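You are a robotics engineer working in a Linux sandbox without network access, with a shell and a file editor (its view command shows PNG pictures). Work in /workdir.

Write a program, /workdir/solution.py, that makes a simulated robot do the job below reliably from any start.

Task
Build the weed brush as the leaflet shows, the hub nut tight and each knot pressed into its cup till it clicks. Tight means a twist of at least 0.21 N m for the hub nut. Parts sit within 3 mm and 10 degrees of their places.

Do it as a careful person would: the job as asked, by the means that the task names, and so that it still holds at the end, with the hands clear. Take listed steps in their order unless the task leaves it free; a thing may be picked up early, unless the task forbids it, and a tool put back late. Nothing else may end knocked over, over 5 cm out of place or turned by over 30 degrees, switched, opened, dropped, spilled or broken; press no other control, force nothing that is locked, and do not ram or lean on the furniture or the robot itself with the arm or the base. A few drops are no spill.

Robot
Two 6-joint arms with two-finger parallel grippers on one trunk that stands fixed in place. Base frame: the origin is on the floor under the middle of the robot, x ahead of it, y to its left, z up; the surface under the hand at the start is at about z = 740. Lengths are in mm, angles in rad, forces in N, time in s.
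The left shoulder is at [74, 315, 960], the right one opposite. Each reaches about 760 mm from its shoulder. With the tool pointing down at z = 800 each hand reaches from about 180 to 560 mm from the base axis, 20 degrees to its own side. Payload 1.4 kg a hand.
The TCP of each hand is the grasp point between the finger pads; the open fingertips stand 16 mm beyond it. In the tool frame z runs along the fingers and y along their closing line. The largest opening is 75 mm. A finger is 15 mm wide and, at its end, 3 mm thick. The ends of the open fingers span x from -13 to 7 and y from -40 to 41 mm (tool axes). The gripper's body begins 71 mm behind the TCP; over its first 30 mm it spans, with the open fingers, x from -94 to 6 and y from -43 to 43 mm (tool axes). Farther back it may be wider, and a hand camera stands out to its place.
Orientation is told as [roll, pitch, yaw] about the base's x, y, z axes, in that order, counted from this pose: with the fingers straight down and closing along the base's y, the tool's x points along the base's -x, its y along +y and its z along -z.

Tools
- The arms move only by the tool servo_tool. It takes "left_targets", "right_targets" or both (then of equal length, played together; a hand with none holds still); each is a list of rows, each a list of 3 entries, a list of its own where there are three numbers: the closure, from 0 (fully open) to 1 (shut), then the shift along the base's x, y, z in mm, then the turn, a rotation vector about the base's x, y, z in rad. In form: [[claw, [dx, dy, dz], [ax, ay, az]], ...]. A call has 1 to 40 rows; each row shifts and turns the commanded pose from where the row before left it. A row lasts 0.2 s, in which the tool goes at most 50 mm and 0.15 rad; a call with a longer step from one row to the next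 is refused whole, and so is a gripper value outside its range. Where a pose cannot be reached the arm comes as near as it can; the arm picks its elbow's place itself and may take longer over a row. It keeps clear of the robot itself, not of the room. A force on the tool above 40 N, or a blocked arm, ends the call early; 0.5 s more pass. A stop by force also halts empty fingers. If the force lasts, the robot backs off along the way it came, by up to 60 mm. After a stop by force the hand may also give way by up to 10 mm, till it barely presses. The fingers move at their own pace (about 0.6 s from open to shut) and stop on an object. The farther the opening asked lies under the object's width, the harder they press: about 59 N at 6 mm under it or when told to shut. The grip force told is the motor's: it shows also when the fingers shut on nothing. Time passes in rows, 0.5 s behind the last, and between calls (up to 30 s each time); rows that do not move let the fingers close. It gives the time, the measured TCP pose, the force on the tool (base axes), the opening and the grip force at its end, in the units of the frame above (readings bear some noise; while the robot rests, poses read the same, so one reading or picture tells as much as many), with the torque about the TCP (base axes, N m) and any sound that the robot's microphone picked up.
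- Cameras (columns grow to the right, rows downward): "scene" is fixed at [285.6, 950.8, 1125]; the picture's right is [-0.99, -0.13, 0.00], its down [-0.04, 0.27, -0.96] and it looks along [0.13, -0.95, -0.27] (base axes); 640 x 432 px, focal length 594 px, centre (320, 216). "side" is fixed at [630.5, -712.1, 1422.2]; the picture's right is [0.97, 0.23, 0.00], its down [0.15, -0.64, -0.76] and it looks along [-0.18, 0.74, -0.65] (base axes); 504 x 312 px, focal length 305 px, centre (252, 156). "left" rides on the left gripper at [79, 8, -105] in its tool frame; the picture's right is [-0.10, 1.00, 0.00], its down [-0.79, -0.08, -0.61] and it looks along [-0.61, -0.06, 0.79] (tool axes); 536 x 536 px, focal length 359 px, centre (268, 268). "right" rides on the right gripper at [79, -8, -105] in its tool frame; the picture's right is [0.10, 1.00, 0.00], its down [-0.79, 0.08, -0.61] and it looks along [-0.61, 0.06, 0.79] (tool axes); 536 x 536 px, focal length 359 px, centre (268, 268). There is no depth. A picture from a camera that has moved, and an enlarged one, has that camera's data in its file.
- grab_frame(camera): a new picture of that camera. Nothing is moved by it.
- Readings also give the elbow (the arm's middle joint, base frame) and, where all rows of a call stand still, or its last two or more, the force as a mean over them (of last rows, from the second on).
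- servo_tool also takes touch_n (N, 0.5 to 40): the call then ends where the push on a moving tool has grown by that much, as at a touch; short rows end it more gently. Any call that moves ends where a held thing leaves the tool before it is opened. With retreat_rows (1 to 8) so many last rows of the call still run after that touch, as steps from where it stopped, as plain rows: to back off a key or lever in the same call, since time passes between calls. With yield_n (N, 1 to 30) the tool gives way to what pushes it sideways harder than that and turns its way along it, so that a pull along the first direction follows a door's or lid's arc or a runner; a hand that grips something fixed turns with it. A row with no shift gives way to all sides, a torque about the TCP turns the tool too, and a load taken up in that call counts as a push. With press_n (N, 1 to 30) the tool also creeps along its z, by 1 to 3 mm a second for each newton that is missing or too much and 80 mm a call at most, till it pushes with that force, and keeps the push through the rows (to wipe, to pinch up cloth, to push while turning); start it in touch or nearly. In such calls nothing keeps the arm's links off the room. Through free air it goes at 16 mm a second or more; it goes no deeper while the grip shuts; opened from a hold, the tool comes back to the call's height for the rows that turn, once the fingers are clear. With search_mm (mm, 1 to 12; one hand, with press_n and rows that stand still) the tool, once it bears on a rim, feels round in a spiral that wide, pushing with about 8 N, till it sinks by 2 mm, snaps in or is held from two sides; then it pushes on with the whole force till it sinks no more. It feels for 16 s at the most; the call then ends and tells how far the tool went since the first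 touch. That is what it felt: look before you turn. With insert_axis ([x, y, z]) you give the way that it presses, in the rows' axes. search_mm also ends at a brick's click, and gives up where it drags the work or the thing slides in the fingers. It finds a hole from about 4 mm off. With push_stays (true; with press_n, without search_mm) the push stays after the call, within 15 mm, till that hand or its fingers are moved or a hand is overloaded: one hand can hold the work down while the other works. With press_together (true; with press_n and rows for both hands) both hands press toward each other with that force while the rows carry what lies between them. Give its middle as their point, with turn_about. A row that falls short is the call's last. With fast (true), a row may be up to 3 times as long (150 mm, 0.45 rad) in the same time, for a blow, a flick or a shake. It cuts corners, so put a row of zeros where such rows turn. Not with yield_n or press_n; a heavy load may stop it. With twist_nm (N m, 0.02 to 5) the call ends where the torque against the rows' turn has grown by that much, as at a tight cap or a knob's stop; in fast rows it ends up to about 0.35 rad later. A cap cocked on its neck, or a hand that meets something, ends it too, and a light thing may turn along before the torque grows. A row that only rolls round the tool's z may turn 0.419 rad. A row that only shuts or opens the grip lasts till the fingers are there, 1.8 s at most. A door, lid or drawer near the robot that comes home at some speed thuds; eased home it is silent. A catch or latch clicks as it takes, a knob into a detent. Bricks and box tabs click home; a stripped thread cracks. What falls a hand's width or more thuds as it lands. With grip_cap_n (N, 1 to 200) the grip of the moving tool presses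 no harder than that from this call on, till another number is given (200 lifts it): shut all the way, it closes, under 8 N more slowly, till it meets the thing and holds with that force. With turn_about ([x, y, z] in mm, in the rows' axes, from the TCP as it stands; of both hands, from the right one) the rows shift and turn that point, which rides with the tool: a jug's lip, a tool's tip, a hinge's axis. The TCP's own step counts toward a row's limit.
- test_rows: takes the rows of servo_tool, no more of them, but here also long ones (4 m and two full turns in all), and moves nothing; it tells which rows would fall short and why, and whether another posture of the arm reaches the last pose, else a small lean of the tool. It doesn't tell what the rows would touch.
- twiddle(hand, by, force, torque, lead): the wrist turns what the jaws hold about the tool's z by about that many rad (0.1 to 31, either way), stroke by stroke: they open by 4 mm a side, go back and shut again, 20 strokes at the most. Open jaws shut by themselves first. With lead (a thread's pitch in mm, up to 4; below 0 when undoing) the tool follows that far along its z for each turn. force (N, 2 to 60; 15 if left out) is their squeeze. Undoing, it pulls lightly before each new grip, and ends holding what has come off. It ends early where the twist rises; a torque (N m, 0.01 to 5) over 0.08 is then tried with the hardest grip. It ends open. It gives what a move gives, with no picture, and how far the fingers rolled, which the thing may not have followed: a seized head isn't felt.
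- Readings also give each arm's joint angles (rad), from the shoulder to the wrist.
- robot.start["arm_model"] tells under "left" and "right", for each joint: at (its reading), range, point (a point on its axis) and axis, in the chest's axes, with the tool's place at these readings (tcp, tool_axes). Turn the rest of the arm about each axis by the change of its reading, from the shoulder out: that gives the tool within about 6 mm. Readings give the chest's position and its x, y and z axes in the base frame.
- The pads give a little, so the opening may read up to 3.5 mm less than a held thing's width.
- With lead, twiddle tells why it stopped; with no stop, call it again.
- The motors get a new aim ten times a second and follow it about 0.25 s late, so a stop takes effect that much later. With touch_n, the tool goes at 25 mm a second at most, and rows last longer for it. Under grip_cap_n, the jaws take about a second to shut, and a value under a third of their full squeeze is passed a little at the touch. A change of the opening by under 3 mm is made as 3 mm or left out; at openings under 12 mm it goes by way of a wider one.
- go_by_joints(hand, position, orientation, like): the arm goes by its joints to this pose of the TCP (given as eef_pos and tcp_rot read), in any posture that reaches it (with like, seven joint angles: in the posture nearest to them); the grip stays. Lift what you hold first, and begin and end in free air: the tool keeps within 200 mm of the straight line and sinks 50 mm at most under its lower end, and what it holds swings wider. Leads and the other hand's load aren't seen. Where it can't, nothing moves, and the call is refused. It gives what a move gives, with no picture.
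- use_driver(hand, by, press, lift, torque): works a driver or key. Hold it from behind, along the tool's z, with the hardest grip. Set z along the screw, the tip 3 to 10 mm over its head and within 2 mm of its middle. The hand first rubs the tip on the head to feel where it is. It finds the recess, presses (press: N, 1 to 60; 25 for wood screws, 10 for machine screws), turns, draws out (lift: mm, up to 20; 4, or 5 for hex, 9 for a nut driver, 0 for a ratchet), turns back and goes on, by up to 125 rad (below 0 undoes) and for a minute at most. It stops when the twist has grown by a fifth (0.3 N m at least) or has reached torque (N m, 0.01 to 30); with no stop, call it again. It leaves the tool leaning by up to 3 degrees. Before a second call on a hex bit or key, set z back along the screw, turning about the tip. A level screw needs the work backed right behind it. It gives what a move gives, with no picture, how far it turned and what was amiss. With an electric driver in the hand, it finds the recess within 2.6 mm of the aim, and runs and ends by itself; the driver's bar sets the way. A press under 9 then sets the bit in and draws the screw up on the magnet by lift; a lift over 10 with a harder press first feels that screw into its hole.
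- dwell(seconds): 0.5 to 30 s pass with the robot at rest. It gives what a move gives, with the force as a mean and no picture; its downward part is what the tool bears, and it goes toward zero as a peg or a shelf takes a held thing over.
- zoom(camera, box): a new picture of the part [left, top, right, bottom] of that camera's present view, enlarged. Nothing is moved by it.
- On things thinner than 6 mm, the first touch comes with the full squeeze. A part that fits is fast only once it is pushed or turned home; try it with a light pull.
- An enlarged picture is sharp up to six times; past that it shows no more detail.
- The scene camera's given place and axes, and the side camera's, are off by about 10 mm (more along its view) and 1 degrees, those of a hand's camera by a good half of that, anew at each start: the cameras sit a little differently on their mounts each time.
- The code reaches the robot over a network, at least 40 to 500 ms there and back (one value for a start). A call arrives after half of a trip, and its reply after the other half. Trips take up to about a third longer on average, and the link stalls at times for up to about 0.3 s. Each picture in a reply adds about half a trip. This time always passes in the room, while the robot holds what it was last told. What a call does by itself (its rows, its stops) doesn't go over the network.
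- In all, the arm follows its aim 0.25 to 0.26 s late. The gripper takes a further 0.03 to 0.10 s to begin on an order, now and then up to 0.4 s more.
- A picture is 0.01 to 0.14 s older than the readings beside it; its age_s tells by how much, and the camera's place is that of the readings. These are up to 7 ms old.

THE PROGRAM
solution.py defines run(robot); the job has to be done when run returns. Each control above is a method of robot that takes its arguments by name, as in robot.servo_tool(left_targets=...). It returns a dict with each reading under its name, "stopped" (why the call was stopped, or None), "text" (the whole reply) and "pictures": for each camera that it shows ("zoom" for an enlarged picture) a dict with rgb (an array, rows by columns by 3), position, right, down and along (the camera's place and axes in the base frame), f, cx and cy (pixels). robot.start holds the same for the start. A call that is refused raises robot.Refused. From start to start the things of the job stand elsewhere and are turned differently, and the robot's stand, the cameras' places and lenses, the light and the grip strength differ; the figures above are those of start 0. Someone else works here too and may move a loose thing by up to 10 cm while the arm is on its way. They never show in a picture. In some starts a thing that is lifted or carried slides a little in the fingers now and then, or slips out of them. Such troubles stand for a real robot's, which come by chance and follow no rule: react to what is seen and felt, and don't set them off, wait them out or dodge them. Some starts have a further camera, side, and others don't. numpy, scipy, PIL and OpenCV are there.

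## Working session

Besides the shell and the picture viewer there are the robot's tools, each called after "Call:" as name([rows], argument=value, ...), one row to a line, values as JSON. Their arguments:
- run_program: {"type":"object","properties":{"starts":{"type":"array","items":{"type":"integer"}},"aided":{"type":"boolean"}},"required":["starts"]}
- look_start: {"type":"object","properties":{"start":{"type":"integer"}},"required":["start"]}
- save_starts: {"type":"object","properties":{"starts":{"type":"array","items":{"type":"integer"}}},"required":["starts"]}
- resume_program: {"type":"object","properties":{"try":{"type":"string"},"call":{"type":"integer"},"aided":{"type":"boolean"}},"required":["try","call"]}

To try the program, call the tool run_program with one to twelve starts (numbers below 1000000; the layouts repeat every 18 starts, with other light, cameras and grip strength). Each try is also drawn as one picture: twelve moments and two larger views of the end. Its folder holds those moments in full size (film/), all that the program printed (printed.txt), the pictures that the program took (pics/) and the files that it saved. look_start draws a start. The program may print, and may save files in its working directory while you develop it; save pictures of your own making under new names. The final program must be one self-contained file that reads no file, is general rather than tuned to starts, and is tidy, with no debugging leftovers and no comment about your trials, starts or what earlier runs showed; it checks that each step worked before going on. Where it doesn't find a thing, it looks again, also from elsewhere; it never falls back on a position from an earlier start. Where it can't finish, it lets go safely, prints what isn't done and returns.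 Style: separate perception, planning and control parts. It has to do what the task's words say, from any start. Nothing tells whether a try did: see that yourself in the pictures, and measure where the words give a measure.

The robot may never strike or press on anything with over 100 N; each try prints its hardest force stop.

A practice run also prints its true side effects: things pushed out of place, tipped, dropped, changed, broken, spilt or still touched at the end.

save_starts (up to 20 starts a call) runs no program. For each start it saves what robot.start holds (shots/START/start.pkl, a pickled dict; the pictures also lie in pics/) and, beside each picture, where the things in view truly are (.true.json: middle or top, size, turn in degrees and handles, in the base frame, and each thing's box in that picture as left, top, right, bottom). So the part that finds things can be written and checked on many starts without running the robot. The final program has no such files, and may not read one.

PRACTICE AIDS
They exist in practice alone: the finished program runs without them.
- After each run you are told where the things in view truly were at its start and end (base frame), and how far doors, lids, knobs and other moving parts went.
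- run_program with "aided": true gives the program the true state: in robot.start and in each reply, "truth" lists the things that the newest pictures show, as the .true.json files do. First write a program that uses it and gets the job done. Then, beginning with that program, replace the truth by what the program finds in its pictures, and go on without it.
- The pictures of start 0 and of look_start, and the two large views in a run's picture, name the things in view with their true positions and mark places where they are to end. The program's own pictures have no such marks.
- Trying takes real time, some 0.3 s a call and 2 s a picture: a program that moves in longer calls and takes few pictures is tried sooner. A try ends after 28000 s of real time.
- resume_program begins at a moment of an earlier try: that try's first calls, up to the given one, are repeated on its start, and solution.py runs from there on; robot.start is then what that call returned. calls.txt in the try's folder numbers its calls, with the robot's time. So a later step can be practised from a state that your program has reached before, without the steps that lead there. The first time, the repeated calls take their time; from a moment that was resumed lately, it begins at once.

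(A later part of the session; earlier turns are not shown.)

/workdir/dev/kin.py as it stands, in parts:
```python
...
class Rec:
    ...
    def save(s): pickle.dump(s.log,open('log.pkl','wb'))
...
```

View /workdir/tmp/end036b.png

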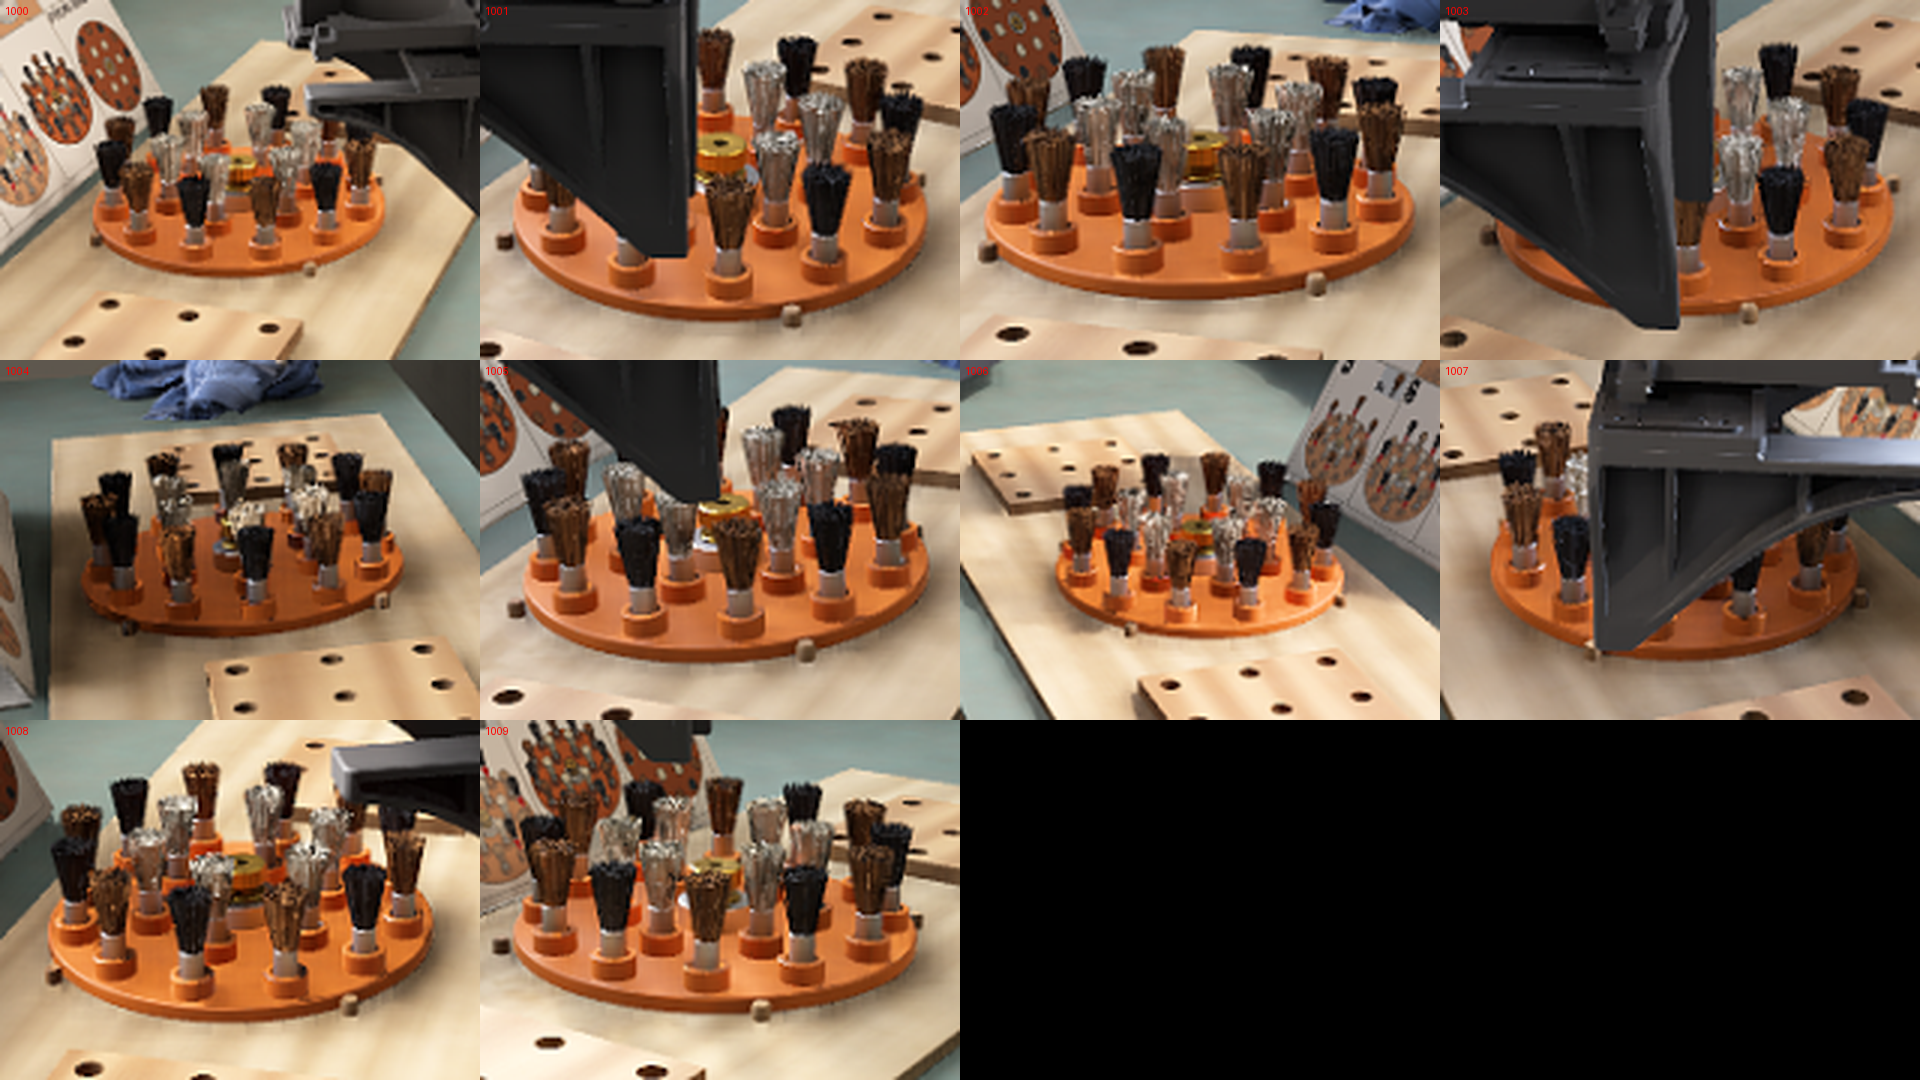

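```bash
cd /workdir; cat > tmp/endsheet3.py <<'E'
from PIL import Image, ImageDraw
import glob
sh=Image.new('RGB',(4*480,4*480))
for r,s in enumerate((1001,1003,1005,1007)):
    fs=sorted(glob.glob(f'runs/036_start{s}/pics/*.png'),key=lambda p:int(p.split('/')[-1].split('_')[0]))
    for c,f in enumerate(fs[-4:]):
        im=Image.open(f).convert('RGB'); im.thumbnail((480,480))
        ImageDraw.Draw(im).text((5,5),f'{s} {f.split("/")[-1]}',fill=(255,0,0))
        sh.paste(im,(c*480,r*480))
sh.save('tmp/end036c.png')
E
./py tmp/endsheet3.py; for s in 1000 1001 1002 1003 1004 1005 1006 1007 1008 1009; do echo $s clicks $(grep -c "clicked home" runs/036_start$s/printed.txt) $(grep -i "nut" runs/036_start$s/printed.txt | tail -1) $(cmp -s solution.py runs/036_start$s/solution.py && echo same-file); done; grep -nE "open\(|imwrite|\.save\(|pickle|truth" solution.py
```

```text
1000 clicks 18 The hub nut has borne a twist of 0.37 N m. same-file
1001 clicks 18 The hub nut has borne a twist of 0.40 N m. same-file
1002 clicks 18 The hub nut has borne a twist of 0.39 N m. same-file
1003 clicks 18 The hub nut has borne a twist of 0.43 N m. same-file
1004 clicks 18 The hub nut has borne a twist of 0.36 N m. same-file
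1005 clicks 18 The hub nut has borne a twist of 0.36 N m. same-file
1006 clicks 18 The hub nut has borne a twist of 0.37 N m. same-file
1007 clicks 18 The hub nut has borne a twist of 0.35 N m. same-file
1008 clicks 18 The hub nut has borne a twist of 0.42 N m. same-file
1009 clicks 18 The hub nut has borne a twist of 0.40 N m. same-file
```

View /workdir/tmp/end036c.png

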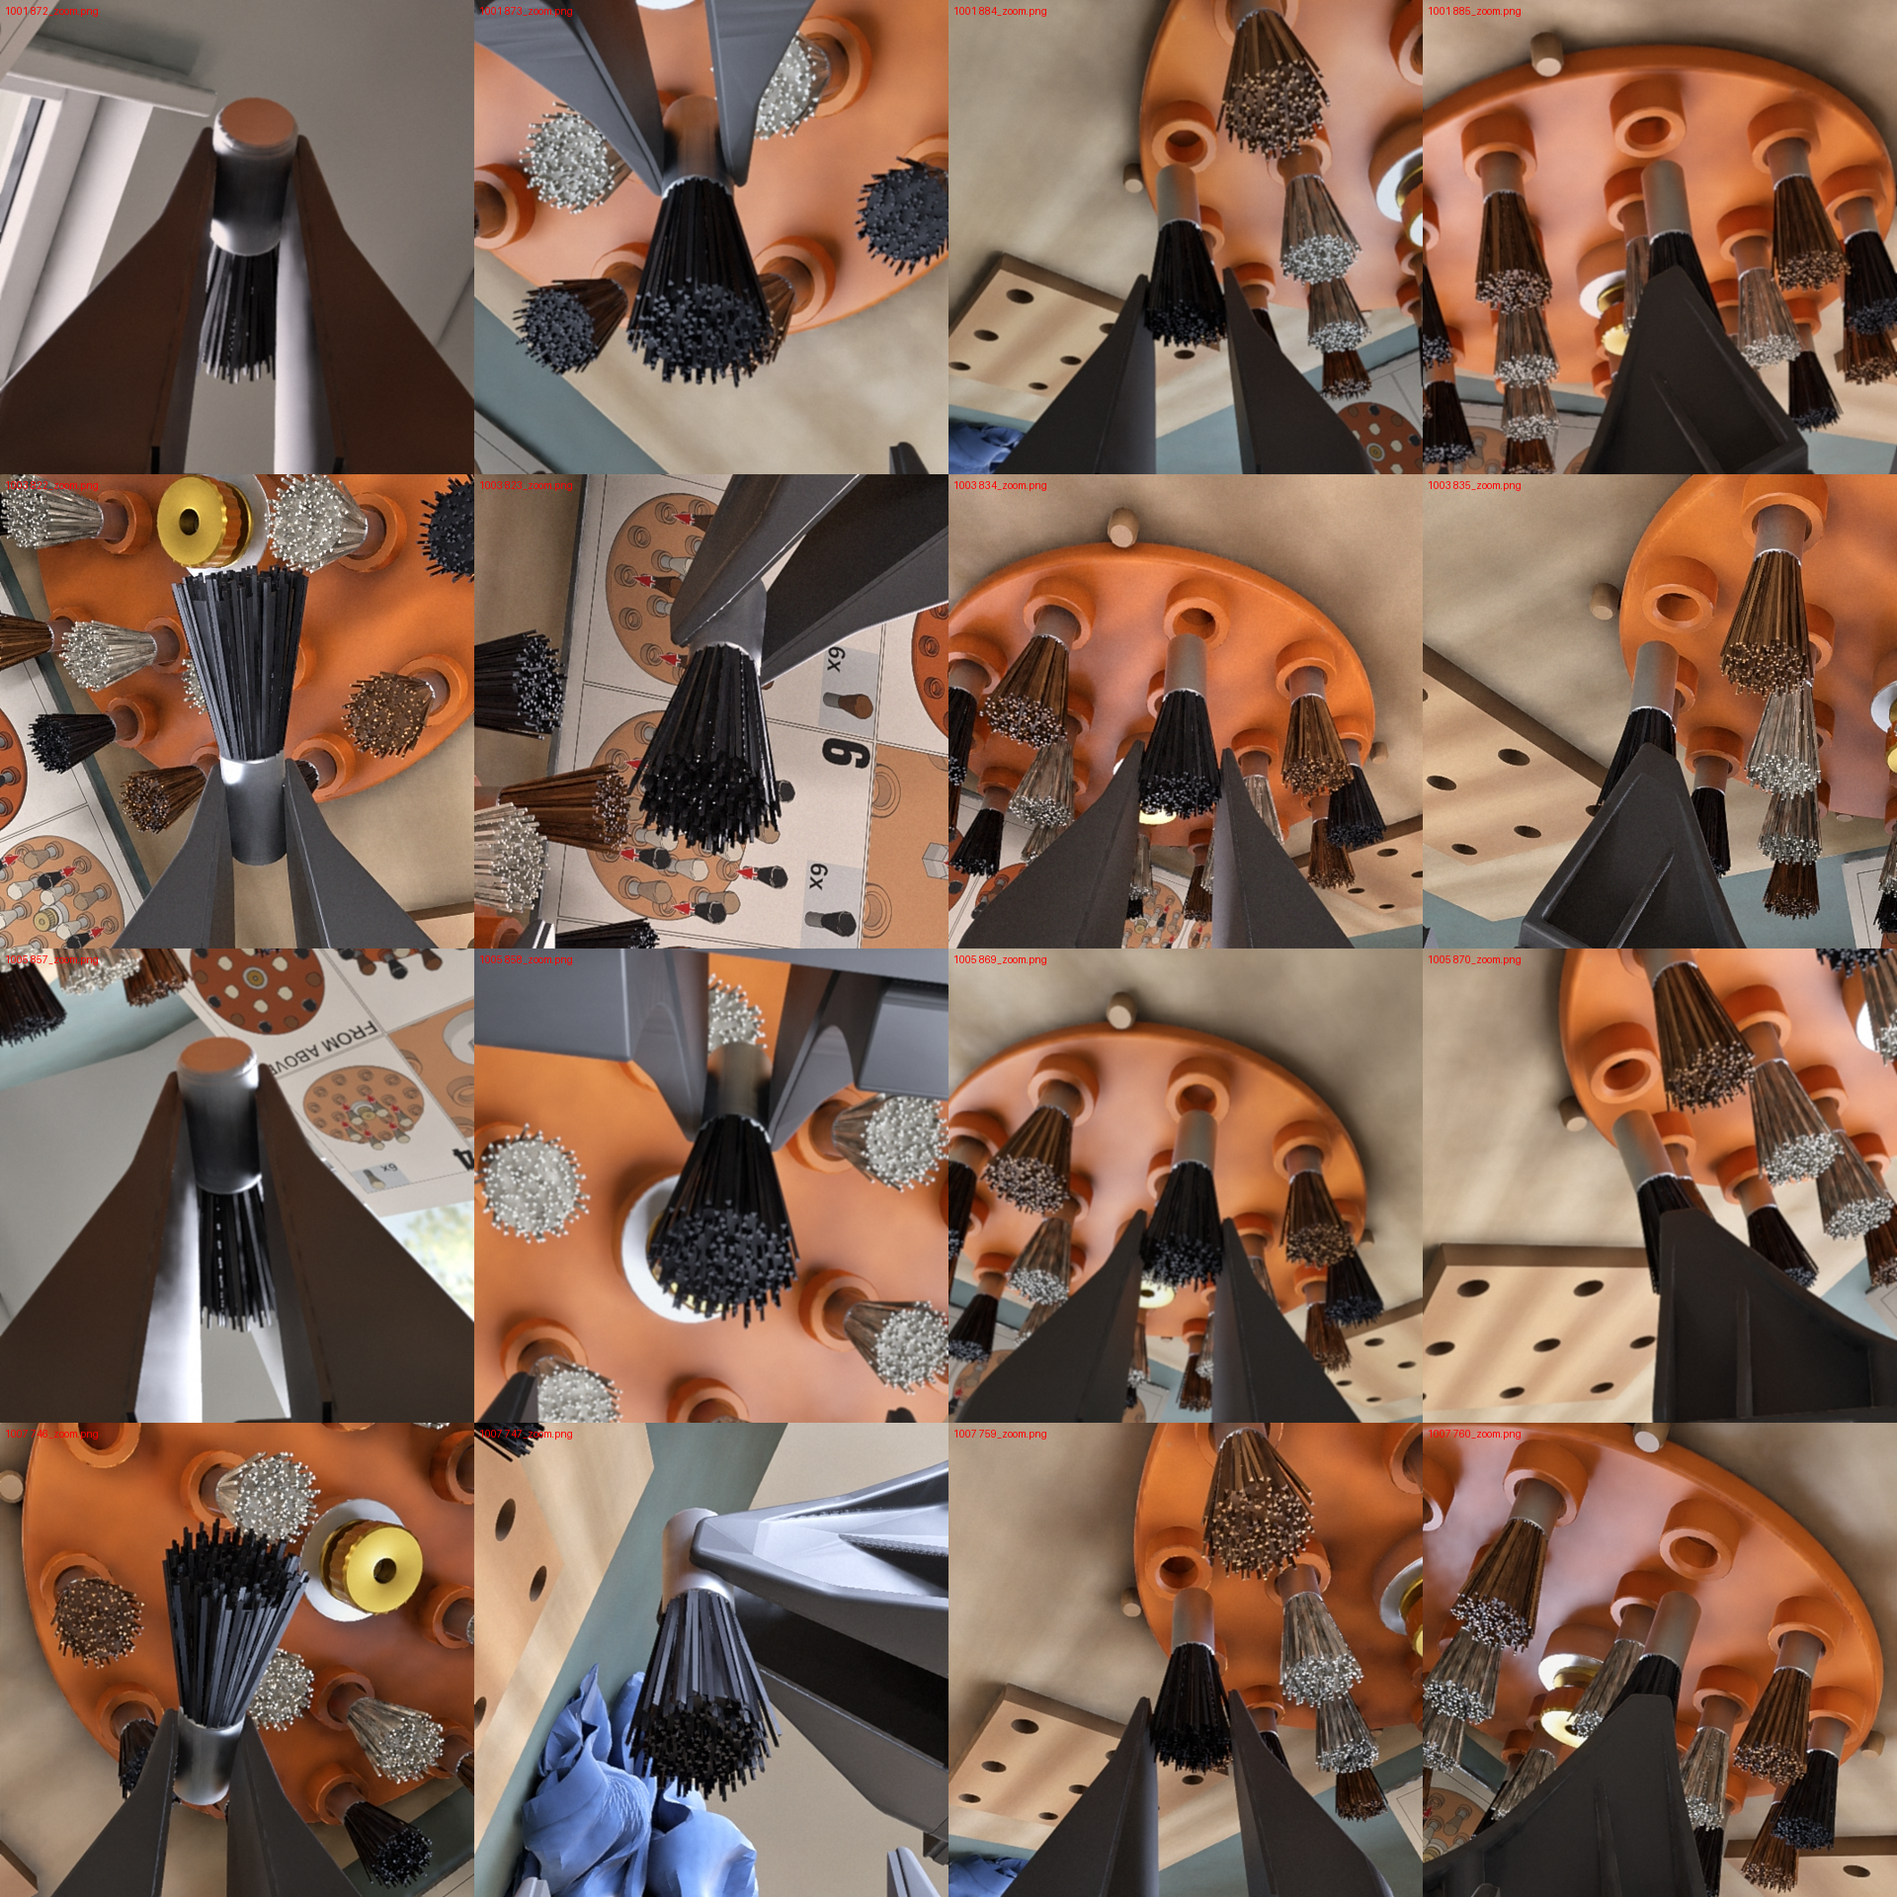

